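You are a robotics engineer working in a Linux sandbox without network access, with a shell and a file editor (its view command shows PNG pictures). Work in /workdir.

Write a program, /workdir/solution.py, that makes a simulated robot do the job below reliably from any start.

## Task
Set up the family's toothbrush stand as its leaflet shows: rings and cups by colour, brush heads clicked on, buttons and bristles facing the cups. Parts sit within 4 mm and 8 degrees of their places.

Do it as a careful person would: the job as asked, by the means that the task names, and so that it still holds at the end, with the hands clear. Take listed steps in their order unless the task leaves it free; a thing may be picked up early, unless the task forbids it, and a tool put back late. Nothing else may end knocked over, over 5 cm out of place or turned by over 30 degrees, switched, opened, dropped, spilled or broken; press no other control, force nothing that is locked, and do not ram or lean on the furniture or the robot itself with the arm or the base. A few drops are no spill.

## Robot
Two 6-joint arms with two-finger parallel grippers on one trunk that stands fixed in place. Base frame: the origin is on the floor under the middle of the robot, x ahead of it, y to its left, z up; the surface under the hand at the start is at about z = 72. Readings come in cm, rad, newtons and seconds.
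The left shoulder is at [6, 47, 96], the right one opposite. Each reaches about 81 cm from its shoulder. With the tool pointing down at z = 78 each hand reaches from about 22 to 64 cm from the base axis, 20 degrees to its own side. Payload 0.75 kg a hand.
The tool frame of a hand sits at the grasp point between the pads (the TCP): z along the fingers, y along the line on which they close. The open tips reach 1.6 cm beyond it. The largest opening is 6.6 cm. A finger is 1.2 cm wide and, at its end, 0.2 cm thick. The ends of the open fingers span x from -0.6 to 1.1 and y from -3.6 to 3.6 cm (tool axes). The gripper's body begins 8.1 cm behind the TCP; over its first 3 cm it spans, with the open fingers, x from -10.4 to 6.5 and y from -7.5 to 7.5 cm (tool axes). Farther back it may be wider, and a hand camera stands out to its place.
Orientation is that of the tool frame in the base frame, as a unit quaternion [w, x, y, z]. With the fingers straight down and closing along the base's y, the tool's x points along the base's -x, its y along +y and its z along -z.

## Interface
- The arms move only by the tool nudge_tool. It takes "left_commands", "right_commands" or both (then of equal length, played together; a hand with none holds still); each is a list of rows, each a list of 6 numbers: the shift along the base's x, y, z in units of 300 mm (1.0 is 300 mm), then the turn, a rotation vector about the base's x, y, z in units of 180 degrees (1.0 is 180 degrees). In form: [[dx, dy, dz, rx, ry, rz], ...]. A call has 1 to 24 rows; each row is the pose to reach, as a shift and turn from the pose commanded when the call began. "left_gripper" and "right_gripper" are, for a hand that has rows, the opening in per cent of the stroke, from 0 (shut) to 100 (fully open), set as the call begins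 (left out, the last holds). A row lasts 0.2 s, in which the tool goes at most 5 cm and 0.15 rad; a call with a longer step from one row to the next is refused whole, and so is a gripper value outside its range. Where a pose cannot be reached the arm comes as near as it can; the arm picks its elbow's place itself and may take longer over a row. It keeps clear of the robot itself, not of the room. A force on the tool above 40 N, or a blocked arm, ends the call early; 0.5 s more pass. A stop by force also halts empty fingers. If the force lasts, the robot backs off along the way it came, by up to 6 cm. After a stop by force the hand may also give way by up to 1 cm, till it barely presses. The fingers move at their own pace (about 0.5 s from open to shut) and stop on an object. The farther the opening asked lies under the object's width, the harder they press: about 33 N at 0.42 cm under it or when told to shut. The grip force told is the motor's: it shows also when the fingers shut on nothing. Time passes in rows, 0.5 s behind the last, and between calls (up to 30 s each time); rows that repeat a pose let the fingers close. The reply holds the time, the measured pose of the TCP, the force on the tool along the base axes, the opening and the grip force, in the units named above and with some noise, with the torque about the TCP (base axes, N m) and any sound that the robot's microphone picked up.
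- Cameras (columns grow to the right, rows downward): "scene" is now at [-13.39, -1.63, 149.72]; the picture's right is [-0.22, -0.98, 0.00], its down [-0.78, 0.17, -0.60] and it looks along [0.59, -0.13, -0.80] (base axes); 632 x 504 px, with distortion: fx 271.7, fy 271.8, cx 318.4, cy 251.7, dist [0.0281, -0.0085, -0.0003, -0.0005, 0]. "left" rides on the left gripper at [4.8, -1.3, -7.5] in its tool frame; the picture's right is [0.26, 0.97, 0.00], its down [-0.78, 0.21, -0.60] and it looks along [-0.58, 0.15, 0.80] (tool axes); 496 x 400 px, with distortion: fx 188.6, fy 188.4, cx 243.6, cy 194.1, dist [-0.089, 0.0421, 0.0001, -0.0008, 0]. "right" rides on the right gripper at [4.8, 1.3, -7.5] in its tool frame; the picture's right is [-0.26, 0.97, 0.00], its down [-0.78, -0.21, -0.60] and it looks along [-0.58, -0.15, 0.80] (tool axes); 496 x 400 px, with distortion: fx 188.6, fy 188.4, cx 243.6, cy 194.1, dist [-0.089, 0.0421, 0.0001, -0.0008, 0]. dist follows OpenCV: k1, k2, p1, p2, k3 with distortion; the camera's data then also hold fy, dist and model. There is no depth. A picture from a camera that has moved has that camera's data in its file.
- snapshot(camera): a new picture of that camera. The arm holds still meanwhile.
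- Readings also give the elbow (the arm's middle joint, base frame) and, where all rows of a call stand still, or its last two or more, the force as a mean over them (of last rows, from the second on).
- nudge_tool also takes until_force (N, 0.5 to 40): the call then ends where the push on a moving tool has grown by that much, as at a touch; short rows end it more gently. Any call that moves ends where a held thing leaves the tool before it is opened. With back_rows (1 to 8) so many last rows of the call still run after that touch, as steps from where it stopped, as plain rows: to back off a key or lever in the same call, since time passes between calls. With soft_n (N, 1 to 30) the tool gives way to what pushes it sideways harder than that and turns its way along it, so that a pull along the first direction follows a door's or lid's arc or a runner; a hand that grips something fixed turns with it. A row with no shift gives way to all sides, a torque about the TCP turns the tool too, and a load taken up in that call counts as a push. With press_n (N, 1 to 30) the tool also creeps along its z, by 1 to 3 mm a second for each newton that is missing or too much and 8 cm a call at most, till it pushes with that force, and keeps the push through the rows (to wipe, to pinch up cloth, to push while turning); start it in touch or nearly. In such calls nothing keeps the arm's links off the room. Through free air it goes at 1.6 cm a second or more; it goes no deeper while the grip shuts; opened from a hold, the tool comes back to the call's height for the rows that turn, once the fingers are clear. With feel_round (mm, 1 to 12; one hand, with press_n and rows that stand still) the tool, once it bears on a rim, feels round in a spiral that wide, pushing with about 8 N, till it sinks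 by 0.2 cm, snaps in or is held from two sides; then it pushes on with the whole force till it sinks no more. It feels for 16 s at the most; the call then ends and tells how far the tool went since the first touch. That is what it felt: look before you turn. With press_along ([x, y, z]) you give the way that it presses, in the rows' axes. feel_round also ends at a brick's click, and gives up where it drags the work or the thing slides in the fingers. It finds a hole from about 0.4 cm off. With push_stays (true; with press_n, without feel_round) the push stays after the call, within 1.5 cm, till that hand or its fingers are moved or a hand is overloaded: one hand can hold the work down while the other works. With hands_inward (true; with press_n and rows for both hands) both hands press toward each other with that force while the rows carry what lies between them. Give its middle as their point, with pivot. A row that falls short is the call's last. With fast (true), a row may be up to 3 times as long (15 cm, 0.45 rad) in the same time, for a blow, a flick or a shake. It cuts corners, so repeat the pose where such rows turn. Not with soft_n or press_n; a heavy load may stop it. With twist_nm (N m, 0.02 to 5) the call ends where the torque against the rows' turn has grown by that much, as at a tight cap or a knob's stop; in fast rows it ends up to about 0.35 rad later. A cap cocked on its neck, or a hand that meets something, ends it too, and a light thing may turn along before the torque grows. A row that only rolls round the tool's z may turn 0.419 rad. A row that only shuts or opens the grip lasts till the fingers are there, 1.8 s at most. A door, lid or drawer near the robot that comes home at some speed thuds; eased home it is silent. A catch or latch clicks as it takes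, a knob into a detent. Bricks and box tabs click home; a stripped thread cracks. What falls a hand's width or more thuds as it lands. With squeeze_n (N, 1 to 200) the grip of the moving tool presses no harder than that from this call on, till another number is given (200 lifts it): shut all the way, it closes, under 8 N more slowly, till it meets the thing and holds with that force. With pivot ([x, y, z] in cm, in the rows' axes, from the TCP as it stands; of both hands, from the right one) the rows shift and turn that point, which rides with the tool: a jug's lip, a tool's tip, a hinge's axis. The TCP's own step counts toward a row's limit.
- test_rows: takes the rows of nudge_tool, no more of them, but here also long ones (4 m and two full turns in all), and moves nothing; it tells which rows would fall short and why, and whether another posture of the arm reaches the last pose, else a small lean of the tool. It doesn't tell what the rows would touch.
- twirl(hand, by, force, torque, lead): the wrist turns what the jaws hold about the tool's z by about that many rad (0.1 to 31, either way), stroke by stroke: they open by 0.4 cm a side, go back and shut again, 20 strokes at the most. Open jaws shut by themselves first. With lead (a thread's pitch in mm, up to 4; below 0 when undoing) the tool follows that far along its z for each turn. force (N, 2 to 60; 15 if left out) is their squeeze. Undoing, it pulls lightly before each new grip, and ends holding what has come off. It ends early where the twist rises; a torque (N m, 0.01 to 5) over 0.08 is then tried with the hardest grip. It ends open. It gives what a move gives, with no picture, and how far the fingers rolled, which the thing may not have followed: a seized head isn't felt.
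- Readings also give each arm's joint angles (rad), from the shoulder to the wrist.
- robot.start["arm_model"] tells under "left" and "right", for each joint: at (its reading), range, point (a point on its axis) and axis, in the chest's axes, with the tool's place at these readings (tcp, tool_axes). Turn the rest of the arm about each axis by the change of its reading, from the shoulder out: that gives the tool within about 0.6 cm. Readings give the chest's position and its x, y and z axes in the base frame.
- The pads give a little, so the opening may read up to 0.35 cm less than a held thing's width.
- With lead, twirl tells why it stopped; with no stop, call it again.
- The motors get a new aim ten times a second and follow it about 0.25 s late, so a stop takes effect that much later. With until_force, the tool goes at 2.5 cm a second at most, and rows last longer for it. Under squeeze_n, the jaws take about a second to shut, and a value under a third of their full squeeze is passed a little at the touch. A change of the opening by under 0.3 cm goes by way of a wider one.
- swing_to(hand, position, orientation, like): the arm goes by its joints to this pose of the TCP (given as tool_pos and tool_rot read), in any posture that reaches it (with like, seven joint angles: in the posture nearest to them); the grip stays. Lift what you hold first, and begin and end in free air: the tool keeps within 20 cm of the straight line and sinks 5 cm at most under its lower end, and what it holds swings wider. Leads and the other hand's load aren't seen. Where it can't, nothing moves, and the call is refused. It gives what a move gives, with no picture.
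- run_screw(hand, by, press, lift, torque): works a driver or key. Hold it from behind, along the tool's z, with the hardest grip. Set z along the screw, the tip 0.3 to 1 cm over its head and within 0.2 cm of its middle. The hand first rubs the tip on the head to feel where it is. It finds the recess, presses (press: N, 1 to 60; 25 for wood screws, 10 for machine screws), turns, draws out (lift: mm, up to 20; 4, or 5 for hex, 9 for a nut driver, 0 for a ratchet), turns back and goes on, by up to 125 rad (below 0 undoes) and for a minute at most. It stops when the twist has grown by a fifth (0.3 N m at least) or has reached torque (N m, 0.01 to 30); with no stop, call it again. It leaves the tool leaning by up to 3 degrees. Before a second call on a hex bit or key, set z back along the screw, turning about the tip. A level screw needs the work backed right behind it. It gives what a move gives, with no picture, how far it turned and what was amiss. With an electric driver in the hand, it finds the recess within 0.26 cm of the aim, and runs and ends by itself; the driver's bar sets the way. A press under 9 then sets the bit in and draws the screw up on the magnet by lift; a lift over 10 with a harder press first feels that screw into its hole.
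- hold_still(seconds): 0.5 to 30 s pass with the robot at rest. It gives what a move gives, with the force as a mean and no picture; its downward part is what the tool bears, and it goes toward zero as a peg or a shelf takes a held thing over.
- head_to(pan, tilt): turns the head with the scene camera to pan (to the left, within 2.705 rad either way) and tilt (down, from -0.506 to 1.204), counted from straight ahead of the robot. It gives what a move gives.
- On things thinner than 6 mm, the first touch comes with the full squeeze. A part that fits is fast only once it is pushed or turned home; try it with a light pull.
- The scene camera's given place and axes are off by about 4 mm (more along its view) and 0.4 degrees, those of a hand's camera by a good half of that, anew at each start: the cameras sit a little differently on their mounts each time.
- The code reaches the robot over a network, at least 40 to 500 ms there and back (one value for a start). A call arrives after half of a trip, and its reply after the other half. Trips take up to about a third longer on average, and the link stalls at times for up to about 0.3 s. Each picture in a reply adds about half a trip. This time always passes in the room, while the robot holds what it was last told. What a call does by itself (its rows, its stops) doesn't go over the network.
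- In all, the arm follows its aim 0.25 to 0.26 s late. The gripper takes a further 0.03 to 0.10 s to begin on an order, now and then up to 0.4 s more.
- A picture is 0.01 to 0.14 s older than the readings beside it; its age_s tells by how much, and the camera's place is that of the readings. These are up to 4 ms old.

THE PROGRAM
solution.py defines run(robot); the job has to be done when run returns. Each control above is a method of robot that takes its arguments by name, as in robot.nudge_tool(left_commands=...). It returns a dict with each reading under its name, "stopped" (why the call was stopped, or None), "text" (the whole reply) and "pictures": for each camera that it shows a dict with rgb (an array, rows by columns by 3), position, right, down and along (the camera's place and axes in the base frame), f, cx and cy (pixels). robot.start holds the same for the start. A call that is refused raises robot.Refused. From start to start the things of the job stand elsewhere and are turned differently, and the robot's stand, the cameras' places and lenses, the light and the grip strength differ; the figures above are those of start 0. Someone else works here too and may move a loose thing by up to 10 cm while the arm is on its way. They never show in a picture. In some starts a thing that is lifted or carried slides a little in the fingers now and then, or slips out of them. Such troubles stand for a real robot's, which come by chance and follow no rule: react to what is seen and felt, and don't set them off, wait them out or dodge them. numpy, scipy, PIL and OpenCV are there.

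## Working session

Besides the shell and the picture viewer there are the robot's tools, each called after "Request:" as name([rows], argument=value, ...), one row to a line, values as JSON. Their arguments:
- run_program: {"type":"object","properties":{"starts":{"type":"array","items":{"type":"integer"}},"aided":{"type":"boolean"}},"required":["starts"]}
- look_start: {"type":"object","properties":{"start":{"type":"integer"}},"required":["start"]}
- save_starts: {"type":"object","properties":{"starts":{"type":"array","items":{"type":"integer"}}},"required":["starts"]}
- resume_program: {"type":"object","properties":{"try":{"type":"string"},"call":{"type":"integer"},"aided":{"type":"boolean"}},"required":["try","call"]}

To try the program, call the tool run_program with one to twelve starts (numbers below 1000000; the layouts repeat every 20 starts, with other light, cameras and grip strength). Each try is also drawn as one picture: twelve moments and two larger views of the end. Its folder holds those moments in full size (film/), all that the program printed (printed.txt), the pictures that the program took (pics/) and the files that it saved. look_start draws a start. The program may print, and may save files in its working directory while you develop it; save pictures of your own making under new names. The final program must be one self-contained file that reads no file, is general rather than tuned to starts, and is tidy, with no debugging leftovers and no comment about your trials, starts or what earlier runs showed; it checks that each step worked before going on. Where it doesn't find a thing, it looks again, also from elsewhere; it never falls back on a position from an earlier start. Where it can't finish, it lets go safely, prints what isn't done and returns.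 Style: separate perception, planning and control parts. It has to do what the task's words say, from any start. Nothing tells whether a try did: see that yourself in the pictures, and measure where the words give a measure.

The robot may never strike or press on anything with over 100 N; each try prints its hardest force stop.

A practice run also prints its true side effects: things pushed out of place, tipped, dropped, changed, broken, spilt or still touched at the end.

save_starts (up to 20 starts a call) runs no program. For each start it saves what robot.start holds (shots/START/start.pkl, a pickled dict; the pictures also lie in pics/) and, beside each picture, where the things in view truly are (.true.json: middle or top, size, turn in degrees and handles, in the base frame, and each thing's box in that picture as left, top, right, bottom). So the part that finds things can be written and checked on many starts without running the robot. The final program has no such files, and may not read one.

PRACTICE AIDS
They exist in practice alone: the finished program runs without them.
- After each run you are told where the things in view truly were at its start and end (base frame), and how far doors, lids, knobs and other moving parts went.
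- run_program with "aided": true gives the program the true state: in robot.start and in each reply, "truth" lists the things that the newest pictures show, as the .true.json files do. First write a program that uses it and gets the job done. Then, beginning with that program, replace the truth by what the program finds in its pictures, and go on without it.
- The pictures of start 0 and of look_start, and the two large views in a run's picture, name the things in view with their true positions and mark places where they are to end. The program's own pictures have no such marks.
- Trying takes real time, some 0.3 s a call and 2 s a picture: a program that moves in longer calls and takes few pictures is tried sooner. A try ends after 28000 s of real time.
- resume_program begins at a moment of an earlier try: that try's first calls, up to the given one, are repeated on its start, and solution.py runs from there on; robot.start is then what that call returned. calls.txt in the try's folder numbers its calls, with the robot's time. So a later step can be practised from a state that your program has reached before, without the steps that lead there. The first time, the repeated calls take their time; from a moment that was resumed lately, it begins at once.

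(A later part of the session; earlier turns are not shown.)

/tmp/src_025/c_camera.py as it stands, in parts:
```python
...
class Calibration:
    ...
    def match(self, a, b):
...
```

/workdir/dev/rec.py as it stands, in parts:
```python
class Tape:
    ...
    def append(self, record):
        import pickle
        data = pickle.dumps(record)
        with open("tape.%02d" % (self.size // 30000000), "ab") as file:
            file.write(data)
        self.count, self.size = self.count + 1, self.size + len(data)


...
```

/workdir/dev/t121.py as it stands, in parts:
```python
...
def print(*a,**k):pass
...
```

View /workdir/runs/025_start209/film.png

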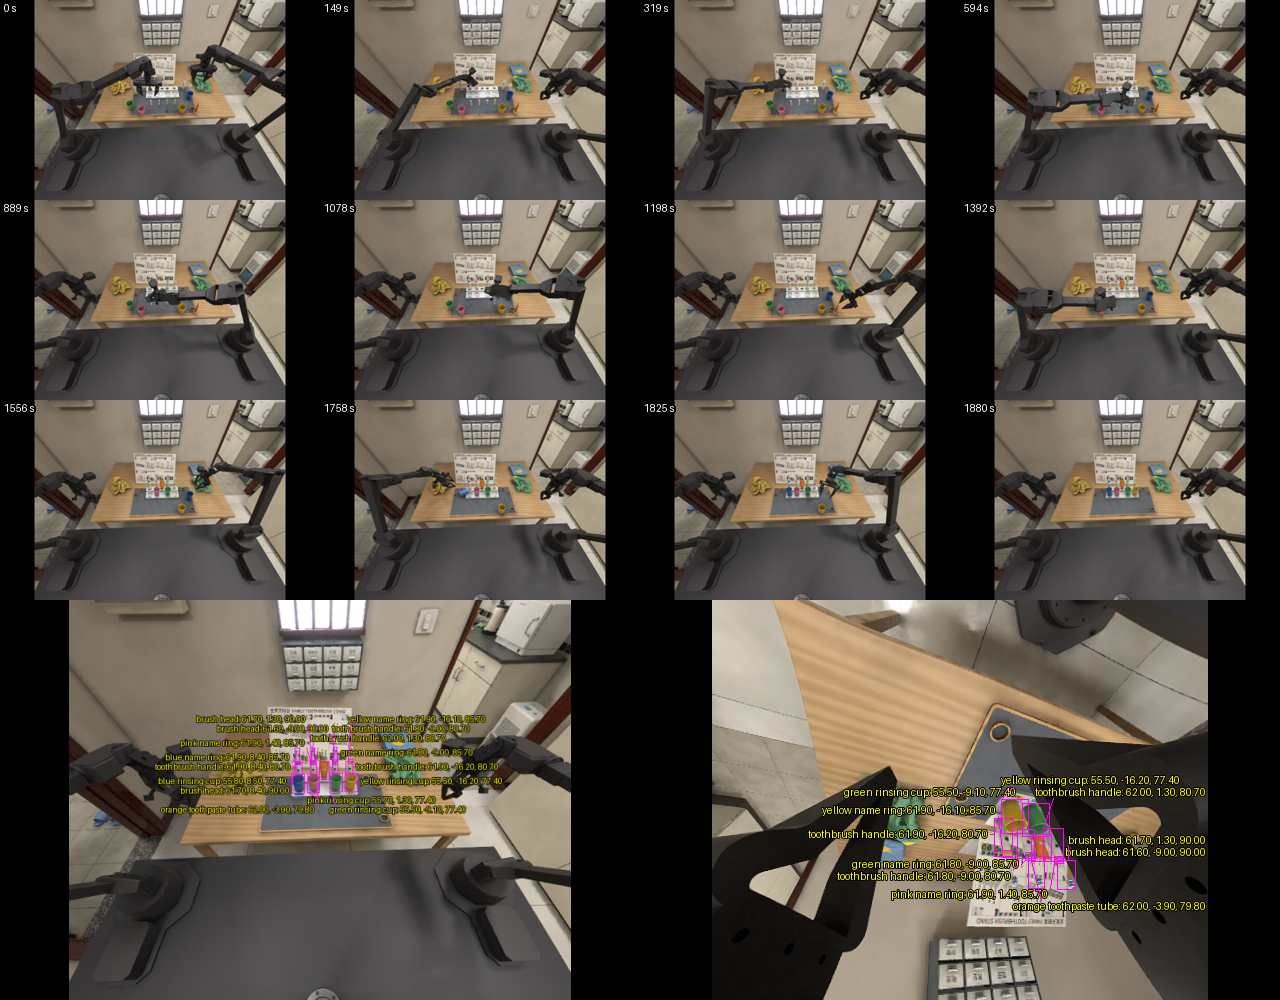

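```bash
cd /workdir; cat src/h_task.py
```

```text
# ======================================================================================
# The job: moving about, looking, handling the parts, and the order of it all
# ======================================================================================

# Hand poses for the left arm (x, y, z, heading, tilt, roll), and the shifts by which one survey differs from the next.
SURVEY = [(58, 15, 98, -90, 40, 180), (63, 24, 100, -55, 45, 180), (47, 19, 98, -60, 45, 180), (41, 24, 100, -40, -15, 45),
          (49, 39, 98, -100, 30, 0), (48, 41, 98, 70, 10, 180), (43, 13, 97, -10, 40, 180), (38, 39, 98, -95, -10, 0),
          (26, 25, 98, 15, 20, 90)]
SURVEY_SHIFTS = [(0, 0, 0), (0, 0, 2), (-3, 3, 3), (2, 5, 2)]
PARKED = (30, 42, 100, -35, 10, 0)
STEPS = [(shape, place) for shape in (HANDLE, RING, HEAD, TUBE, CUP) for place in ((0,) if shape is TUBE else (1, 2, 0, 3))]


class Mover:
    """Takes the arms about, round all that is in the way."""

    def __init__(self, rig, world):
        self.rig, self.world = rig, world

    def visit(self, arm, goals, space=None):
        """Takes an arm to the first of some joint angles to which there is a way; tells whether there was one."""
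        space = space or Space(self.world, arm, self.rig.other(arm))
        for goal in goals:
            route = space.route(goal, arm.opening, arm.part and (arm.part.shape, arm.in_hand))
            if route is not None:
                for waypoints, pace in route:
                    self.rig.travel({arm: waypoints}, pace)
                return True
        return False

    def go(self, arm, goal):
        if not np.isfinite(goal).all() or not self.visit(arm, [goal]):
            raise Trouble(f"no way was found for the {arm.side} arm")

    def go_to(self, arm, tool):
        self.go(arm, arm.chain.solve(tool))

    def go_over(self, arm, tool):
        self.go(arm, Space(self.world, arm).over(arm.chain.solve(tool)))

    def parked(self, arm):
        return np.abs(arm.joints - arm.stance(*PARKED)).max() < 0.08

    def park(self, *arms):
        for arm in arms:
            if not self.parked(arm):
                self.go(arm, arm.stance(*PARKED))


class Scout:
    """Takes the pictures that keep what is known of the table true."""

    def __init__(self, rig, world, mover):
        self.rig, self.world, self.mover, self.arms = rig, world, mover, rig.arms
        self.shifts = itertools.chain(SURVEY_SHIFTS[:1], itertools.cycle(SURVEY_SHIFTS[1:]))

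    def look(self, arm=None):
        view = self.rig.look(arm)
        view.screens = [screen for other in self.arms if other is not arm for screen in other.screens(near=bool(arm))]
        return view

    def looks(self, arms):
        """Views from some arms; how they lie to the first one is only roughly known."""
        views = [self.look(arm) for arm in arms]
        for view in views[1:]:
            view.doubt = 0.25
        return views

    def open_up(self, arm):
        if arm.opening < STROKE - 0.3:
            self.rig.grip(arm, STROKE)

    def survey(self):
        """Views of the whole table, from other places than the last time; the head's comes last."""
        views, shift = [self.look(arm) for arm in self.arms], np.r_[next(self.shifts), 0, 0, 0]
        for stance in SURVEY:
            self.rig.travel({arm: [arm.stance(*stance + shift)] for arm in self.arms})
            views += [self.look(arm) for arm in self.arms]
        self.rig.travel({arm: [arm.stance(*PARKED)] for arm in self.arms})
        return views + [self.look(arm) for arm in self.arms] + [self.look()]

    def get_bearings(self):
        """Calibrates the cameras and finds the stand and the parts."""
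        views = self.survey()
        calibration = Calibration([arm.eye for arm in self.arms] + [self.rig.head])
        for view in views:
            calibration.add(view)
        calibration.solve()
        for view in views:
            view.screens = []
        balance_colours(views)
        find_stand(self.world, views)
        self.take_stock(views)
        self.world.pins = np.array([p.pose[:3, 3] for p in self.world.known() if p.shape is HEAD]).reshape(-1, 3)

    def search(self):
        """Looks over the whole table again."""
        self.mover.park(*self.arms)
        for arm in self.arms:
            self.open_up(arm)
        self.take_stock(self.survey())

    def take_stock(self, views):
        find_parts(self.world, views)
        self.miss(views[-1:])
        self.rig.thud = False
        for part in self.world.known():
            part.views = best_views(views, part.pose, RING, [self.world], 4) if part.shape is RING and not part.seated else []
        dump(self, "survey")  #DBG

    def miss(self, views):
        """The loose parts that don't show where they were.  Unless one is then found elsewhere, it is just faint."""
        parts = gone(self.world, [part for part in self.world.known() if not part.seated and not part.faint], views)
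        for part in parts:
            part.faint = True
        return parts

    def glance(self, arm):
        """Makes sure that no loose part has left its spot; gives the arm's view."""
        view = self.look(arm)
        for part in self.miss([view, self.look()]):
            raise Doubt(f"the {part} isn't seen where it was")
        return view

    def watch(self, arm, goal):
        """Brings the other arm's camera to the place of the part that this arm holds; gives the arms that see it."""
        other = self.rig.other(arm)
        space, options = plan_watch(self.world, arm, other, goal)
        if not self.mover.visit(other, [q for _, q in options], space):
            return [arm]
        self.open_up(other)
        return [arm, other]

    def inspect(self, parts, front):
        """Close views of parts whose fronts have this bearing."""
        views = []
        for side in (-1, 1):
            options = [(cost + 1.5 * self.mover.parked(arm), arm, q) for arm in self.arms
                       for cost, q in plan_front_view(self.world, arm, parts, front, side)]
            for _, arm, q in sorted(options, key=lambda option: option[0]):
                self.mover.park(self.rig.other(arm))
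                if self.mover.visit(arm, [q]):
                    self.open_up(arm)
                    views.append(self.look(arm))
                    break
        return views

    def study(self, part):
        """Finds finely how a standing part is turned, going round it if its front isn't where it seemed to be."""
        front, part.studied = yaw_of(part.pose), False
        for _ in range(3 if lean_of(part.pose) < 0.2 else 0):
            views = self.inspect([part], front)
            fit = locate(self.world, part, part.pose, views)
            print("   study %.2f mark %.2f views %d" % (fit.support, fit.mark, len(views)), (fit.pose - part.pose)[:3, 3].round(2), "yaw %.1f -> %.1f" % tuple(np.degrees([yaw_of(part.pose), yaw_of(fit.pose)])), DEBUG["t"], len(DEBUG["recorder"].log))  #DBG
            if fit.support < 0.33 and gone(self.world, [part], views):
                raise Doubt(f"the {part} isn't seen where it was")
            shown = fit.support > 0.33 and fit.mark > 0.4
            part.pose = fit.pose if shown else part.pose
            part.studied = shown and abs(wrap(yaw_of(fit.pose) - front)) < rad(30)
            if part.studied:
                return
            front = yaw_of(fit.pose) if shown else front + rad(120)

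    def check(self, part, views=()):
        """Finds out whether a part sits in its place, and how it and those stacked with it are turned."""
        world = self.world
        stack = world.stack(part)
        fronts = [] if part.shape is CUP and len(views) > 1 else self.inspect(stack, yaw_of(world.goal(part)))
        for each in stack if fronts or views else ():
            fit, goal = locate_seated(world, each, fronts + list(views)), world.goal(each)
            print("   seat", each, "%.2f mark %.2f n %d fronts %d" % (fit.support, fit.mark, fit.count, len(fronts)), "aside %.2f above %.2f lean %.1f turn %.1f" % tuple(misfit(each.shape, fit.pose, goal) * np.array([1, 1, 57.3, 57.3])), DEBUG["t"], len(DEBUG["recorder"].log))  #DBG
            trusted = each.seated or each.clicked
            if each.shape.mark and fronts and fit.mark < 0.3 and not trusted:
                fit.pose = fit.pose @ upright((0, 0, 0), rad(120) - misfit(each.shape, fit.pose, goal).turned)
            seen = fit.merit > 0.38 or trusted and (fit.merit > 0.3 or fit.count < 30)
            slack = 1 if not trusted else 2 if each.shape is CUP else 3
            each.seated = each.clicked or seen and sits(each.shape, fit.pose, goal, slack)
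            upheld = each.seated and (each.clicked or each.shape is not HEAD)
            each.pose = upright(goal[:3, 3], yaw_of(fit.pose)) if upheld else fit.pose
            if not each.seated:
                world.unseat(each)
                if not seen:
                    raise Doubt(f"the {each} isn't seen in its place")
                return


class Worker:
    """Picks parts up, and puts them down or in their places."""

    # While a part doesn't go into its place: by how many leeways it is aimed along and across the hand's line of sight.
    HUNT = ((0, 0), (0, 0), (1, 0), (-1, 0), (0, 1.3), (0, -1.3), (2, 0), (-2, 0))

    def __init__(self, rig, world, mover, scout):
        self.rig, self.world, self.mover, self.scout = rig, world, mover, scout

    def approach(self, arm, part, access):
        """Brings the open hand before a part, and makes sure of where that is; gives its pose as it lies to the hand."""
        ready = shifted(part.pose @ access.grasp, access.away)
        self.mover.park(self.rig.other(arm))
        self.mover.go_over(arm, ready)
        self.rig.grip(arm, access.opening)
        views = [self.scout.glance(arm)]
        self.mover.go_to(arm, ready)
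        views.append(self.scout.glance(arm))
        fit = locate_near(self.world, part, views[-1])
        miss = misfit(part.shape, fit.pose, part.pose)
        print("   seen %.2f n %d" % (fit.support, fit.count), (fit.pose - part.pose)[:3, 3].round(2), "lean %.1f" % np.degrees(miss.lean), DEBUG["t"], len(DEBUG["recorder"].log))  #DBG
        if fit.support < 0.25 or miss.lean > 0.25 and part.shape is not RING:
            raise Doubt(f"the {part} isn't where it was")
        part.pose = fit.pose
        if miss.aside > 0.7 or miss.lean > 0.25:
            raise Trouble(f"the {part} has moved")
        if part.shape is RING: print("   farther", farther(self.world, part, views).round(2))  #DBG
        return shifted(part.pose, farther(self.world, part, views)) if part.shape is RING else part.pose

    def grasp(self, arm, shape, width):
        """Shuts the fingers, on a ring gently at first; tells whether they then hold something of this width."""
        if shape is RING:
            self.rig.grip(arm, 0, 6)
            print("   gently", arm.opening)  #DBG
            if arm.opening < width - 0.3:
                return False
        self.rig.grip(arm, 0, GRIPS[shape].squeeze)
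        return -0.6 < arm.opening - width < 0.35

    def take(self, arm, part, access):
        """Closes the fingers on a part where it rests."""
        pose = self.approach(arm, part, access)
        tool = pose @ access.grasp
        aim = shifted(tool, -UP * 0.25 * (part.shape is RING))
        self.rig.straight(arm, shifted(aim, access.away * 0.25))
        for near_enough in (0, 0.2, 0.35):
            if separation(aim, arm.tool) > near_enough:
                self.rig.straight(arm, aim, 0.5, free=False)
        in_hand = inverse(arm.tool) @ pose
        in_hand[1, 3] = inverse(access.grasp)[1, 3]
        print("   at grasp", (difference(aim, arm.tool)[:3] * 10).round(1))  #DBG
        reached = min(separation(tool, arm.tool), separation(aim, arm.tool)) < 0.4
        held = reached and self.grasp(arm, part.shape, width_at(part.shape, access.grasp))
        print("   gripped", arm.opening, round(width_at(part.shape, access.grasp), 2), (difference(aim, arm.tool)[:3] * 10).round(1), len(DEBUG["recorder"].log))  #DBG
        if not held:
            part.misses.append(tool)
            self.release(arm, access)
            raise Doubt(f"the {part} wasn't gripped")
        arm.part, arm.in_hand, arm.gripped, part.views = part, in_hand, in_hand, []

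    def release(self, arm, access):
        arm.part = None
        self.rig.grip(arm, access.opening)
        self.rig.straight(arm, shifted(arm.tool, access.away))

    def check_hold(self, arm, views=None):
        """Makes sure that the part is still in the hand, and finds how it lies there; tells whether it was seen."""
        part = arm.part
        if arm.opening < 0.25:
            raise Doubt(f"the {part} slipped out of the fingers")
        views = views or [self.scout.look(arm)]
        fit, slid = locate_held(self.world, part, arm.tool, arm.gripped, views)
        change = difference(inverse(arm.tool) @ fit.pose, arm.in_hand)  #DBG
        print("   held %.2f n %d" % (fit.support, fit.count), change[:3].round(2), np.degrees(change[3:]).round(1), arm.opening, "slid" * slid, " ".join("%.2f" % f.support for f in DEBUG["slides"]))  #DBG
        if fit.support < 0.33:
            return False
        part.pose = fit.pose
        if slid:
            arm.gripped = inverse(arm.tool) @ fit.pose
        if part.shape is HEAD and (roll := roll_of_held(fit.pose, views[0])) is not None:
            print("   roll %.1f" % np.degrees(roll))  #DBG
            turn = upright((0, 0, 0), 0.45 * roll)
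            part.pose, part.studied, arm.gripped = fit.pose @ turn, True, arm.gripped @ turn
        arm.in_hand = inverse(arm.tool) @ part.pose
        return True

    def set_down(self, plan):
        """Puts the held part on the tray."""
        arm, part = plan.arm, plan.part
        self.mover.go_to(arm, shifted(tool_for(arm, plan.goal, plan.goal @ plan.place.grasp), UP * 2.5))
        tippy = part.shape not in (RING, CUP) and lean_of(plan.goal) < 0.1
        self.check_hold(arm, self.scout.looks(self.scout.watch(arm, plan.goal) if tippy else [arm]))
        tool = tool_for(arm, plan.goal, arm.tool)
        self.rig.straight(arm, shifted(tool, UP * 0.5), 0.5)
        self.rig.straight(arm, shifted(tool, -UP * 0.25), 0.3, free=False)
        self.rig.ease_off(arm)
        pose = tool @ arm.in_hand
        self.release(arm, plan.place)
        fit = locate(self.world, part, pose, [self.scout.look(arm)], front=False)
        print("   staged %.2f" % fit.support, (fit.pose - pose)[:3, 3].round(2), DEBUG["t"], len(DEBUG["recorder"].log))  #DBG
        part.pose = fit.pose
        if fit.support < 0.38:
            raise Doubt(f"the {part} isn't seen where it was put")

    def align(self, arm, watchers, hover):
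        """Holds the part straight over its place, as the cameras see both; gives that place."""
        part = arm.part
        for _ in range(4):
            goal, views, borne = locate_goal(self.world, part, self.scout.looks(watchers))
            seen = self.check_hold(arm, views)
            miss = misfit(part.shape, part.pose, shifted(goal, hover))
            print("   hover aside %.2f above %.2f lean %.1f turn %.1f" % tuple(miss * np.array([1, 1, 57.3, 57.3])), DEBUG["t"], len(DEBUG["recorder"].log))  #DBG
            if seen and borne and (np.abs(miss) < [0.3, 0.4, 0.05, 0.035]).all():
                break
            self.rig.straight(arm, shifted(tool_for(arm, goal, arm.tool), hover), 0.5)
        if not borne:
            self.world.unseat(self.world.bearer(part))
            raise Doubt(f"the handle for the {part} isn't seen in its place")
        if not seen:
            raise Trouble(f"the {part} isn't seen in the hand")
        if miss.aside > 0.7 or miss.above > 0.8:
            raise Trouble(f"the {part} can't be brought over its place")
        return goal

    def insert(self, arm, goal):
        """Lowers the held part into or onto its place; tells whether it got there."""
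        part, rig = arm.part, self.rig
        depth = GRIPS[part.shape].depth

        def left():
            return part.pose[2, 3] - goal[2, 3]

        if part.shape is RING:
            depth, tool = NECK_TOP - SHOULDER, tool_for(arm, goal, arm.tool)
            rig.straight(arm, shifted(tool, UP * (depth + 0.4)), 0.4)
            rig.straight(arm, shifted(tool, UP * (depth - 0.7)), 0.3, free=False)
        else:
            rig.glide(arm, arm.in_hand[:3, 3], goal[:3, 3] + UP * (depth + 0.05))
        if left() > depth - 0.33 and misfit(part.shape, part.pose, goal).aside < 0.3:
            rig.shift(arm, [-UP * 0.2, -UP * 0.4])
            print("   again", ((part.pose - goal)[:3, 3] * 10).round(1), arm.force)  #DBG
        if left() > depth - 0.33:
            return False
        if left() > -0.3 and not part.clicked:
            rig.straight(arm, shifted(arm.tool, -UP * (left() + 0.3)), 0.3, free=False)
        print("   down", ((part.pose - goal)[:3, 3] * 10).round(1), arm.force, DEBUG["t"], len(DEBUG["recorder"].log))  #DBG
        return left() < 0.45

    def click(self, arm, goal):
        """Presses the held head ever harder till it clicks; tells whether it gave as it does on the handle's shaft."""
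        part, astray = arm.part, False
        for force in self.rig.presses(arm, arm.in_hand[:3, 3], () if part.clicked else (4, 8, 12, 15, 18, 22)):
            sunk = goal[2, 3] - part.pose[2, 3]
            astray = force <= 8 and sunk > 1.0 or force == 8 and sunk < -0.15
            if part.clicked or astray:
                break
        self.rig.ease_off(arm)
        return part.clicked or not astray

    def place(self, plan):
        """Puts the held part in its place."""
        arm, part, rig = plan.arm, plan.part, self.rig
        hover = UP * GRIPS[part.shape].depth + (0.7 * UP if part.shape is RING else -1.2 * arm.slant(plan.goal[:3, 3]))
        tool = shifted(tool_for(arm, plan.goal, plan.goal @ plan.place.grasp), hover)
        self.mover.go_to(arm, shifted(tool, UP * 1.2))
        self.check_hold(arm)
        rig.straight(arm, shifted(tool_for(arm, plan.goal, tool), hover), 0.5)
        watchers = self.scout.watch(arm, plan.goal)
        ahead, drift = unit((plan.goal - arm.tool @ arm.eye.seat)[:3, 3] * LEVEL), np.zeros(3)
        for along, across in self.HUNT:
            goal = self.align(arm, watchers, hover)
            aim = shifted(goal, (along * ahead + across * np.cross(UP, ahead)) * GRIPS[part.shape].leeway)
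            if self.insert(arm, shifted(aim, -drift)) and (not part.studied or self.click(arm, goal)):
                self.release(arm, plan.place)
                return self.scout.check(part, [self.scout.look(watcher) for watcher in watchers])
            drift = np.clip(drift + 0.4 * (part.pose - aim)[:3, 3] * LEVEL, -0.15, 0.15)
            rig.straight(arm, shifted(arm.tool, UP * (goal[2, 3] + hover[2] - part.pose[2, 3])), 0.5, free=False)
            rig.straight(arm, shifted(tool_for(arm, goal, arm.tool), hover), 0.5)
        raise Trouble(f"the {part} doesn't go into its place")

    def put(self, plan):
        (self.place if plan.final else self.set_down)(plan)

    def transfer(self, plan):
        arm, part = plan.arm, plan.part
        self.take(arm, part, plan.pick)
        level, width = part.pose[2, 3], arm.opening
        self.rig.straight(arm, shifted(arm.tool, UP * LIFT), 0.6)
        self.check_hold(arm)
        if part.shape is HANDLE and arm.opening < width - 0.5:
            self.rig.straight(arm, shifted(arm.tool, UP * (level - part.pose[2, 3])), 0.4, free=False)
            self.release(arm, plan.pick)
            raise Doubt(f"the {part} slid down to its neck")
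        self.put(plan)

    def carry_on(self, arm, goal, final):
        """Plans anew for a part that is still in the hand."""
        self.mover.park(self.rig.other(arm))
        self.check_hold(arm)
        plan = Planner(self.world, [arm], arm.part).onward(goal, final and self.world.has_place(arm.part.shape, arm.part.place))
        if not plan:
            raise Trouble(f"there is no room to put the {arm.part} down")
        self.put(plan)

    def let_go(self, arm):
        """Lowers a part that can't be put anywhere else to what is under it."""
        cloud = arm.part.cloud
        try:
            self.rig.straight(arm, shifted(arm.tool, -UP * (cloud[:, 2] - self.world.ground(cloud)).min()), 0.4, free=False)
        finally:
            self.release(arm, Access(0, None, UP * LIFT, min(arm.opening + 1.5, STROKE)))
        raise Doubt("a part had to be let go")

    def adjust(self, part):
        """Turns a seated part in its place, and clicks a head on."""
        turn = turn_wanted(self.world, part)
        plan = plan_turn(self.world, self.rig.arms, part, turn)
        if not plan:
            raise Trouble(f"the {part} can't be gripped in its place")
        print("adjust", plan.part, part.place, plan.arm.side, "%.1f by %.1f" % (plan.cost, np.degrees(turn)), angles(plan.part.pose @ plan.pick.grasp), DEBUG["t"], len(DEBUG["recorder"].log))  #DBG
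        arm = plan.arm
        self.take(arm, plan.part, plan.pick)
        try:
            if turn:
                self.rig.turn(arm, part.pose[:3, 3], turn)
            if part.shape is HEAD and not part.clicked:
                self.click(arm, self.world.goal(part))
        finally:
            self.release(arm, plan.place)
        self.scout.check(part)


class Job:
    """Works through the leaflet's steps, and takes up again what goes wrong."""

    MOVES = 10

    def __init__(self, robot):
        self.rig, self.world = Rig(robot), World()
        self.mover = Mover(self.rig, self.world)
        self.scout = Scout(self.rig, self.world, self.mover)
        self.worker = Worker(self.rig, self.world, self.mover, self.scout)
        self.unsure, self.moves = False, Counter()

    def attempt(self, action, *arguments):
        """Tells whether an action went well.  If not, notes what has to be looked for again."""
        try:
            action(*arguments)
            return True
        except Exception as mishap:
            print(f"Setback: {mishap}.")
            setback(self, mishap)  #DBG
            self.unsure |= type(mishap) is not Trouble
        for arm in self.rig.arms:
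            if arm.part:
                with suppress(Trouble):
                    self.rig.grip(arm, 0, GRIPS[arm.part.shape].squeeze)
                if arm.opening < 0.25:
                    arm.part.pose, arm.part.studied, arm.part, self.unsure = None, False, None, True
        return False

    def done(self, shape, place):
        """Whether nothing is left to do about a step.  Once a head is clicked on, turning the brush falls to its step."""
        part = self.world.seated(shape, place)
        if not part or shape is HEAD and not part.clicked:
            return False
        return shape is HANDLE and self.world.stack(part)[-1].clicked or not turn_wanted(self.world, part)

    def choose(self, parts, place):
        """Plans the next move for a place.  A head that is to go straight there is first looked at closely."""
        plan, looked_at = plan_step(self.world, self.rig.arms, parts, place), set()
        while plan and plan.final and plan.part.shape is HEAD and plan.part not in looked_at:
            looked_at.add(plan.part)
            self.scout.study(plan.part)
            plan = plan_step(self.world, self.rig.arms, parts, place)
        return plan

    def advance(self, shape, place):
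        """Makes one move toward having a step done."""
        world = self.world
        if self.unsure or self.rig.thud or not (world.seated(shape, place) or candidates(world, shape, place)):
            self.scout.search()
            self.unsure = False
        if not world.has_place(shape, place) or self.done(shape, place):
            return
        if world.seated(shape, place):
            return self.worker.adjust(world.seated(shape, place))
        parts = candidates(world, shape, place)
        if not parts:
            self.moves[shape, place] += 2
            raise Trouble(f"a {shape.kind} isn't found")
        goal = world.goal(parts[0], place)
        if parts[0].clicked or sits(shape, parts[0].pose, goal, 1.5):
            world.assign(parts[0], place)
            self.scout.check(parts[0])
        if world.has_place(shape, place) and not parts[0].seated:
            self.carry(self.choose(parts, place), parts, place, goal)

    def carry(self, plan, parts, place, goal):
        """Carries out a transfer, and sees to it that the hand is empty afterwards."""
        if not plan:
            self.moves[parts[0].shape, place] += 2
            raise Doubt(f"no grasp is found for the {parts[0]}")
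        print(plan.part, place, plan.arm.side, "final" if plan.final else "staged", "%.1f" % plan.cost, angles(plan.part.pose @ plan.pick.grasp), angles(plan.goal @ plan.place.grasp), DEBUG["t"], len(DEBUG["recorder"].log))  #DBG
        if plan.part in parts:
            self.world.assign(plan.part, place)
        self.attempt(self.worker.transfer, plan)
        for final in (plan.final, False, False):
            if plan.arm.part:
                self.attempt(self.worker.carry_on, plan.arm, goal, final)
        if plan.arm.part:
            self.worker.let_go(plan.arm)

    def work(self, steps):
        """Keeps at the first of the steps that is open and hasn't used up its moves."""
        while todo := [s for s in steps if self.world.has_place(*s) and not self.done(*s) and self.moves[s] < self.MOVES]:
            self.moves[todo[0]] += 1
            self.attempt(self.advance, *todo[0])
            dump(self, "step")  #DBG

    def recheck(self, parts):
        for part in parts:
            if part.seated:
                self.attempt(self.scout.check, part)

    def look_back(self):
        """Looks closely at any part that, from afar, seems to have left its place."""
        self.mover.park(*self.rig.arms)
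        self.recheck(gone(self.world, self.world.known(), [self.scout.look()]))

    def do(self):
        """Gives the steps that aren't done."""
        if not any(self.attempt(self.scout.get_bearings) for _ in SURVEY_SHIFTS):
            return STEPS
        self.unsure = len(self.world.known()) < len(self.world.parts)
        self.work([step for step in STEPS if step[0] is not CUP])
        self.recheck([part for part in self.world.parts if part.shape is HEAD])
        self.work(STEPS)
        self.attempt(self.look_back)
        self.work(STEPS)
        for arm in self.rig.arms:
            self.attempt(self.mover.park, arm)
        dump(self, "end")  #DBG
        return [step for step in STEPS
                if not self.done(*step) or np.abs(turns_due(self.world, self.world.seated(*step))).max() > rad(8)]


def run(robot):
    undone = Job(robot).do()
    for shape, place in undone:
        print(f"Not done: the {shape.kind}" + ("." if shape is TUBE else f" of the {COLOURS[place]} place."))
    if not undone:
        print("The stand is set up.")
```

```bash
cd /workdir; awk '{ if (NR>930) print substr($0,1,150) }' runs/025_start209/calls.txt | head -170
```

```text
931 1629.6 s nudge_tool
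932 1631.4 s nudge_tool
933 1631.4 s snapshot
934 1633.5 s nudge_tool
935 1639.0 s nudge_tool
936 1642.2 s nudge_tool
937 1645.0 s nudge_tool
938 1648.4 s nudge_tool
939 1650.4 s nudge_tool
940 1650.6 s snapshot
941 1650.7 s snapshot
942 1652.8 s nudge_tool
943 1652.9 s snapshot
944 1653.0 s snapshot
945 1654.8 s nudge_tool
946 1654.9 s snapshot
947 1655.0 s snapshot
948 1656.9 s nudge_tool
949 1656.9 s snapshot
950 1657.0 s snapshot
951 1659.0 s nudge_tool
952 1660.9 s nudge_tool
953 1664.0 s nudge_tool
954 1667.6 s nudge_tool
955 1667.7 s snapshot
956 1670.2 s nudge_tool
957 1670.2 s snapshot
958 1672.7 s nudge_tool
959 1672.8 s snapshot
960 1675.2 s nudge_tool
961 1677.4 s nudge_tool
962 1678.7 s nudge_tool
963 1680.9 s nudge_tool
964 1683.5 s nudge_tool
965 1686.0 s nudge_tool
966 1689.2 s nudge_tool
967 1689.3 s snapshot
968 1689.4 s snapshot
969 1692.8 s nudge_tool
970 1696.8 s nudge_tool
971 1696.8 s snapshot
972 1696.9 s snapshot
973 1700.0 s nudge_tool
974 1700.0 s snapshot
975 1700.1 s snapshot
976 1703.4 s nudge_tool
977 1703.4 s snapshot
978 1703.5 s snapshot
979 1707.0 s nudge_tool
980 1710.3 s nudge_tool
981 1714.3 s nudge_tool
982 1714.4 s snapshot
983 1714.5 s snapshot
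984 1717.9 s nudge_tool
985 1718.0 s snapshot
986 1718.1 s snapshot
987 1721.4 s nudge_tool
988 1721.5 s snapshot
989 1721.6 s snapshot
990 1724.0 s nudge_tool
991 1727.0 s nudge_tool
992 1727.0 s snapshot
993 1727.1 s snapshot
994 1730.0 s nudge_tool
995 1733.3 s nudge_tool
996 1733.4 s snapshot
997 1733.5 s snapshot
998 1736.9 s nudge_tool
999 1737.0 s snapshot
1000 1737.1 s snapshot
1001 1740.6 s nudge_tool
1002 1740.7 s snapshot
1003 1740.8 s snapshot
1004 1740.9 s snapshot
1005 1751.8 s nudge_tool
1006 1756.2 s nudge_tool
1007 1757.3 s nudge_tool
1008 1757.4 s snapshot
1009 1757.5 s snapshot
1010 1759.8 s nudge_tool
1011 1759.9 s snapshot
1012 1760.0 s snapshot
1013 1762.7 s nudge_tool
1014 1764.8 s nudge_tool
1015 1767.2 s nudge_tool
1016 1769.8 s nudge_tool
1017 1769.9 s snapshot
1018 1771.8 s nudge_tool
1019 1775.6 s nudge_tool
1020 1779.4 s nudge_tool
1021 1783.8 s nudge_tool
1022 1783.9 s snapshot
1023 1785.9 s nudge_tool
1024 1789.2 s nudge_tool
1025 1792.8 s nudge_tool
1026 1792.9 s snapshot
1027 1793.0 s snapshot
1028 1795.0 s nudge_tool
1029 1795.1 s snapshot
1030 1795.2 s snapshot
1031 1797.6 s nudge_tool
1032 1797.7 s snapshot
1033 1797.8 s snapshot
1034 1799.0 s nudge_tool
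1035 1799.9 s nudge_tool
1036 1800.9 s nudge_tool
1037 1802.3 s nudge_tool
1038 1804.0 s nudge_tool
1039 1805.4 s nudge_tool
1040 1808.2 s nudge_tool
1041 1808.3 s snapshot
1042 1808.3 s snapshot
1043 1811.2 s nudge_tool
1044 1814.4 s nudge_tool
1045 1817.5 s nudge_tool
1046 1820.5 s nudge_tool
1047 1824.0 s nudge_tool
1048 1825.2 s nudge_tool
1049 1825.3 s snapshot
1050 1825.4 s snapshot
1051 1827.4 s nudge_tool
1052 1827.5 s snapshot
1053 1827.6 s snapshot
1054 1830.2 s nudge_tool
1055 1832.4 s nudge_tool
1056 1835.0 s nudge_tool
1057 1837.5 s nudge_tool
1058 1837.6 s snapshot
1059 1839.6 s nudge_tool
1060 1842.3 s nudge_tool
1061 1845.7 s nudge_tool
1062 1847.5 s nudge_tool
1063 1847.5 s snapshot
1064 1849.7 s nudge_tool
1065 1853.1 s nudge_tool
1066 1856.9 s nudge_tool
1067 1856.9 s snapshot
1068 1857.0 s snapshot
1069 1858.3 s nudge_tool
1070 1859.2 s nudge_tool
1071 1860.2 s nudge_tool
1072 1861.6 s nudge_tool
1073 1863.2 s nudge_tool
1074 1864.5 s nudge_tool
1075 1867.3 s nudge_tool
1076 1867.4 s snapshot
1077 1867.5 s snapshot
1078 1871.0 s nudge_tool
1079 1874.8 s nudge_tool
1080 1879.5 s nudge_tool
1081 1879.5 s snapshot
```

```bash
cd /workdir; cat > dev/sheet.py <<'E'
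import sys,glob,cv2,numpy as np,re
run,a,b,out=sys.argv[1],int(sys.argv[2]),int(sys.argv[3]),sys.argv[4]
cams=sys.argv[5].split(',') if len(sys.argv)>5 else ['left','right','scene']
w=int(sys.argv[6]) if len(sys.argv)>6 else 330
fs=sorted([(int(re.match(r'\d+',f.split('/')[-1]).group()),f) for f in glob.glob(run+'/pics/*.png')])
ims=[]
for n,f in fs:
    if a<=n<=b and any(c in f.split('/')[-1] for c in cams):
        im=cv2.resize(cv2.imread(f),(w,int(w*.806)),interpolation=cv2.INTER_AREA);cv2.putText(im,f.split('/')[-1][:-4],(4,16),0,.55,(0,255,255),2);ims.append(im)
k=1320//w
while len(ims)%k:ims.append(ims[0]*0)
cv2.imwrite(out,np.vstack([np.hstack(ims[i:i+k]) for i in range(0,len(ims),k)]));print(len(ims))
E
python3 dev/sheet.py runs/025_start209 955 1012 /tmp/a.png left,right 264
```

```text
20
```

View /tmp/a.png

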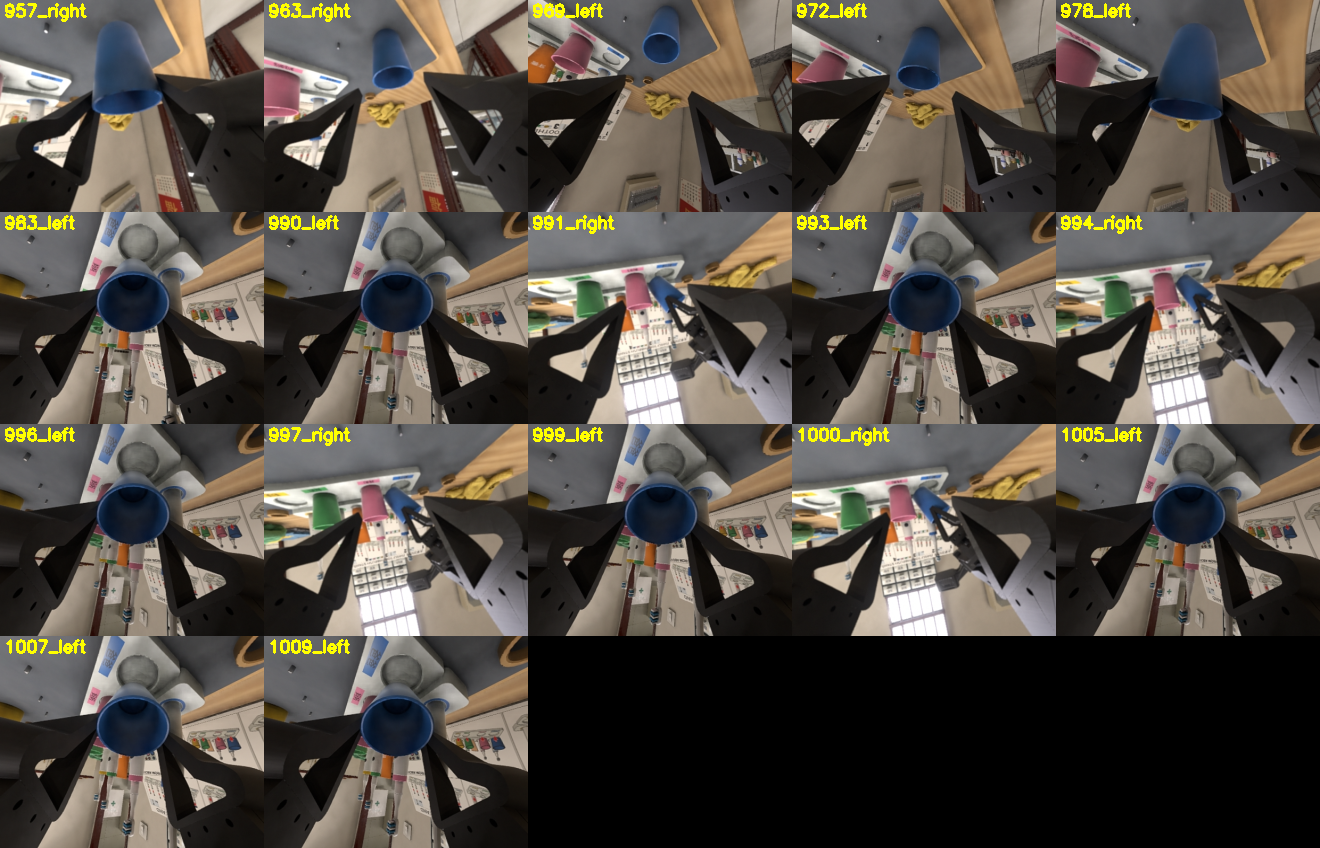

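```bash
cd /workdir; cat src/e_find.py | sed -n 150,300p; awk '{ if (NR>=918 && NR<=935) print substr($0,1,150) }' runs/025_start209/calls.txt; cat runs/025_start209/pics/978_left.json | head -c 900; echo; cat runs/025_start209/pics/983_left.json | head -c 900
```

```text
    if shape is RING and abs(world.inside_tray(middle)) < 2:
        local = apply(inverse(world.tray), middle)
        axis = np.argmax(np.abs(local[:2]) - world.tray_size)
        hinge = np.cross(UP, world.tray[:3, axis]) * np.sign(local[axis])
        for level, lean in ((STAND.TRAY, 0), (STAND.TABLE, 0), (STAND.TABLE, rad(27)), (STAND.TABLE, rad(42))):
            height = world.stand[2, 3] + level + shape.radius * np.sin(lean) + shape.middle[2] * np.cos(lean)
            yield make_pose((*middle[:2], height), rotation(hinge * lean)) @ make_pose(-shape.middle)


def play_of(world, part, pose, doubt, front):
    """The freedom of a part that rests about at pose."""
    shape = part.shape
    level = lean_of(pose) < 0.06 and (part.seated or not world.on_stand(pose[:3, 3], shape.radius))
    if shape is RING:
        level &= abs(world.inside_tray(pose[:3, 3])) > 1.5
        rise, lean = (0.06, 0.01) if level else (0.5 * doubt, 0.4 * doubt)
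        return freedom((doubt, doubt, rise), (lean, lean, 0), pose[:3, :3])
    if level:
        return freedom((doubt, doubt, 0.06), (0.008, 0.008, 0.8 * doubt * (shape is TUBE and front)))
    return freedom(doubt, 0.3 * doubt * np.array([1, 1, 2 * (shape is TUBE and front)]), pose[:3, :3])


def locate(world, part, pose, views, doubt=0.3, front=True):
    """Fits a part that rests about at pose."""
    shape, screens = part.shape, screens_near(world, pose, part)
    views = best_views(views, pose, shape, screens)
    fits = [Fit(shape, start, views, play_of(world, part, start, doubt, front), screens=screens)
            for start in (pose, *perches(world, shape, pose))]
    fit = max(fits, key=lambda fit: fit.support + 0.03 * (fit is fits[0] and part.pose is pose))
    level = min(world.stand[2, 3] + np.array([STAND.TRAY, STAND.TABLE]), key=lambda z: abs(z - fit.pose[2, 3]))
    if shape is RING and lean_of(fit.pose) < 0.22 and abs(level - fit.pose[2, 3]) < 0.6:
        flat = upright((*apply(fit.pose, shape.middle)[:2], level))
        fit = Fit(shape, flat, views, freedom((doubt, doubt, 0.06), (0.01, 0.01, 0)), screens=screens)
        fit.pose[2, 3] = max(fit.pose[2, 3], level - 0.1)
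    return find_front(fit, shape, views, screens, 0.02) if front else fit


def locate_near(world, part, view):
    """Fits a part before the hand.  How a ring leans is not told by one view against all the others."""
    fit = locate(world, part, part.pose, [view], 0.15 if part.seated else 0.25, front=False)
    if part.shape is RING and misfit(RING, fit.pose, part.pose).lean > 0.25 and fit.support > 0.25:
        part.views.append(view)
        return locate(world, part, part.pose, part.views)
    return fit


def farther(world, ring, views):
    """How much farther from the last of these views a ring is than the ground under it is thought to be."""
    fit = Fit(RING, ring.pose, views, freedom(0.5, (0.005, 0.005, 0)), screens=screens_near(world, ring.pose, ring))
    ray = unit(ring.middle - views[-1].position)
    return ray * np.clip((fit.pose - ring.pose)[:3, 3] @ ray, 0, 0.5) * (fit.support > 0.55)


def locate_held(world, part, tool, gripped, views):
    """Fits a part between the fingers, where it may have slid down or swung about their axis since it was gripped.

    Also tells whether it plainly lies otherwise than it did then.
    """
    across, both = tool[:3, 1], len(views) > 1
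    upward = unit(UP - across * across[2])
    columns = freedom((0.18 if both else 0.08, 0.08, 0.35), (0.012, 0.12 if both and part.shape is not HEAD else 0.04, 0.012),
                      np.c_[np.cross(across, upward), across, upward])
    if part.shape is TUBE and both:
        columns = np.c_[columns, np.r_[0, 0, 0, 0.1 * part.pose[:3, 2]]]
    options = dict(pivot=apply(tool, (0.3, 0, 0.6)), screens=screens_near(world, part.pose, part))
    first = patient_fit(part.shape, tool @ gripped, views, columns, **options)
    slides = (0, 1, 2, 3, 4.2) if part.shape in (HANDLE, TUBE) and lean_of(part.pose) < 0.6 else (0,)
    others = [Fit(part.shape, shifted(part.pose, -slide * part.pose[:3, 2]), views, columns, **options) for slide in slides]
    best = max(others, key=lambda fit: fit.support + 0.015 * (fit is others[0]))
    DEBUG["slides"] = [first] + others  #DBG
    return best if best.support > first.support + 0.04 else first, both and best.support > first.support + 0.08


def roll_of_held(pose, view):
    """By how much a held head is turned about its axis from this pose, as the hand's own camera sees it; None if it can't."""
    if abs(bearing_of(view, pose)) > rad(38):
        return None
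    view = view.moved(np.zeros(3), 0.001)
    view.blocked, view.screens = np.zeros_like(view.blocked), []
    fit = Fit(HEAD, pose, [view], freedom((0.02, 0.08, 0.02), (0.015, 0.005, 0.015), view.tool[:3, :3]), pivot=apply(pose, UP * 1.5))
    turned, merit = turn_to_mark(HEAD, fit.pose, [view], reach=rad(20))
    return yaw_of(inverse(fit.pose) @ turned) if merit > 0.7 else None


def locate_goal(world, part, views):
    """Where the part's place is by these views, the views aligned on what bears it, and whether that may be there at all."""
    handle, goal = world.bearer(part), world.goal(part)
    point, screens, doubts = goal[:3, 3], screens_near(world, goal, handle), [view.doubt for view in views]
    if handle:
        columns = freedom(0.25, (0.008, 0.008, 0))
        fit = Fit(HANDLE, handle.pose, views, columns, screens=screens)
        shift, moved = triangulate(HANDLE, handle.pose, views, doubts, point, screens)
        other = Fit(HANDLE, shifted(handle.pose, shift), moved, columns, screens=screens, search=False)
        fit, views = (other, moved) if other.support > fit.support else (fit, views)
    else:
        fit = Fit(STAND, world.stand, views, freedom(0.25, (0, 0, 0.006)), pivot=point, screens=screens)
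    print("   goal fit %.2f n %d" % (fit.support, fit.count), (world.goal(part, bearer=fit.pose) - goal)[:3, 3].round(2), [s.round(2) for s in fit.slips.values()], handle and fit is other)  #DBG
    if fit.support < 0.25:
        return goal, views, not handle or fit.support > 0.2 or fit.count < 60
    shift, views = 0, [fit.aligned(view) for view in views]
    if part.shape in (HANDLE, TUBE):
        shift, views = triangulate(STAND.socket(apply(inverse(world.stand), point)), fit.pose, views, doubts, point, screens)
        shift -= UP * STAND.RIM
        print("   socket", shift.round(2))  #DBG
    return shifted(world.goal(part, bearer=fit.pose), shift), views, True


def locate_seated(world, part, views):
    """Fits a part that should sit in its place; its pose is told as it lies to what bears it."""
    goal, views, _ = locate_goal(world, part, [view.moved(np.zeros(3), 0.2) for view in views])
    screens = screens_near(world, goal, part)
    lean = {RING: 0.1, HEAD: 0.015 if part.clicked else 0.05}.get(part.shape, 0.02)
    columns = freedom(0.2, (lean, lean, 0.1 * (part.shape is TUBE)))
    fit = patient_fit(part.shape, upright(goal[:3, 3], yaw_of(part.pose)), views, columns, screens=screens)
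    find_front(fit, part.shape, views, screens, 0.3)
    fit.pose = shifted(fit.pose, (world.goal(part) - goal)[:3, 3])
    return fit


def presence(world, part, view):
    """The share of a part's outline that a view shows in the part's tint; None if the view can't tell."""
    shape = part.shape
    cloud = shape.cloud[(shape.cloud[:, 2] >= shape.plain[0]) & (shape.cloud[:, 2] <= min(shape.plain[1], SHOULDER))]
    points = apply(part.pose, cloud[::max(1, len(cloud) // 60)])
    seen = view.sees(points, [world] + world.known(part))
    if seen.mean() < 0.6 or np.linalg.norm(view.position - part.middle) > view.focal * shape.radius / (6 if view.eye.chain else 1.8):
        return None
    tinted = cv2.dilate((view.tints == TINTS.index(part.colour)).astype(np.uint8), np.ones((3, 3)))
    return sample(tinted, view.project(points[seen]), cv2.INTER_NEAREST).mean()


def gone(world, parts, views):
    """Those of the parts that these views should show and don't."""
    shares = {part: [share for view in views if (share := presence(world, part, view)) is not None] for part in parts}
    if any(s and min(s) < 0.5 for s in shares.values()): print("   presence", " ".join("%s%s:%s" % (p.shape.kind[:2], p.colour[0].upper() * (p.colour != "pale"), "/".join("%.0f" % (x * 10) for x in s)) for p, s in shares.items() if s and min(s) < 0.5))  #DBG
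    return [part for part, seen in shares.items() if seen and max(seen) < 0.25]


def standing_poses(shape):
    return [upright((0, 0, 0), rad(yaw)) for yaw in (range(0, 180, 20) if shape is TUBE else [0])]


def lying_poses(shape):
    return [resting(shape, rotation(UP * rad(yaw)) @ rotation([0, np.pi / 2, 0])) for yaw in range(0, 360, 15)]


class Flanks:
    """How well one view shows edges along both sides of a rod that runs through each of some points."""

    def __init__(self, view, points, radius):
        grey = cv2.GaussianBlur(view.rgb.mean(axis=2, dtype=np.float32), (0, 0), 1.0)
918 1607.1 s nudge_tool
919 1607.2 s snapshot
920 1607.3 s snapshot
921 1609.3 s nudge_tool
922 1609.4 s snapshot
923 1609.5 s snapshot
924 1611.9 s nudge_tool
925 1614.1 s nudge_tool
926 1616.5 s nudge_tool
927 1619.0 s nudge_tool
928 1619.1 s snapshot
929 1621.0 s nudge_tool
930 1625.0 s nudge_tool
931 1629.6 s nudge_tool
932 1631.4 s nudge_tool
933 1631.4 s snapshot
934 1633.5 s nudge_tool
935 1639.0 s nudge_tool
{"position": [31.11, 6.63, 86.78], "right": [-0.6377, 0.7476, -0.1853], "down": [0.1575, 0.3622, 0.9187], "along": [0.7539, 0.5568, -0.3488], "f": 188.6, "cx": 243.6, "cy": 194.1, "fy": 188.4, "dist": [-0.089, 0.0421, 0.0001, -0.0008, 0], "model": "radial", "age_s": 0.019}
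{"position": [51.1, 15.57, 86.83], "right": [0.8333, 0.5461, -0.0866], "down": [0.2418, -0.2191, 0.9453], "along": [0.4972, -0.8086, -0.3147], "f": 188.6, "cx": 243.6, "cy": 194.1, "fy": 188.4, "dist": [-0.089, 0.0421, 0.0001, -0.0008, 0], "model": "radial", "age_s": 0.045}
```

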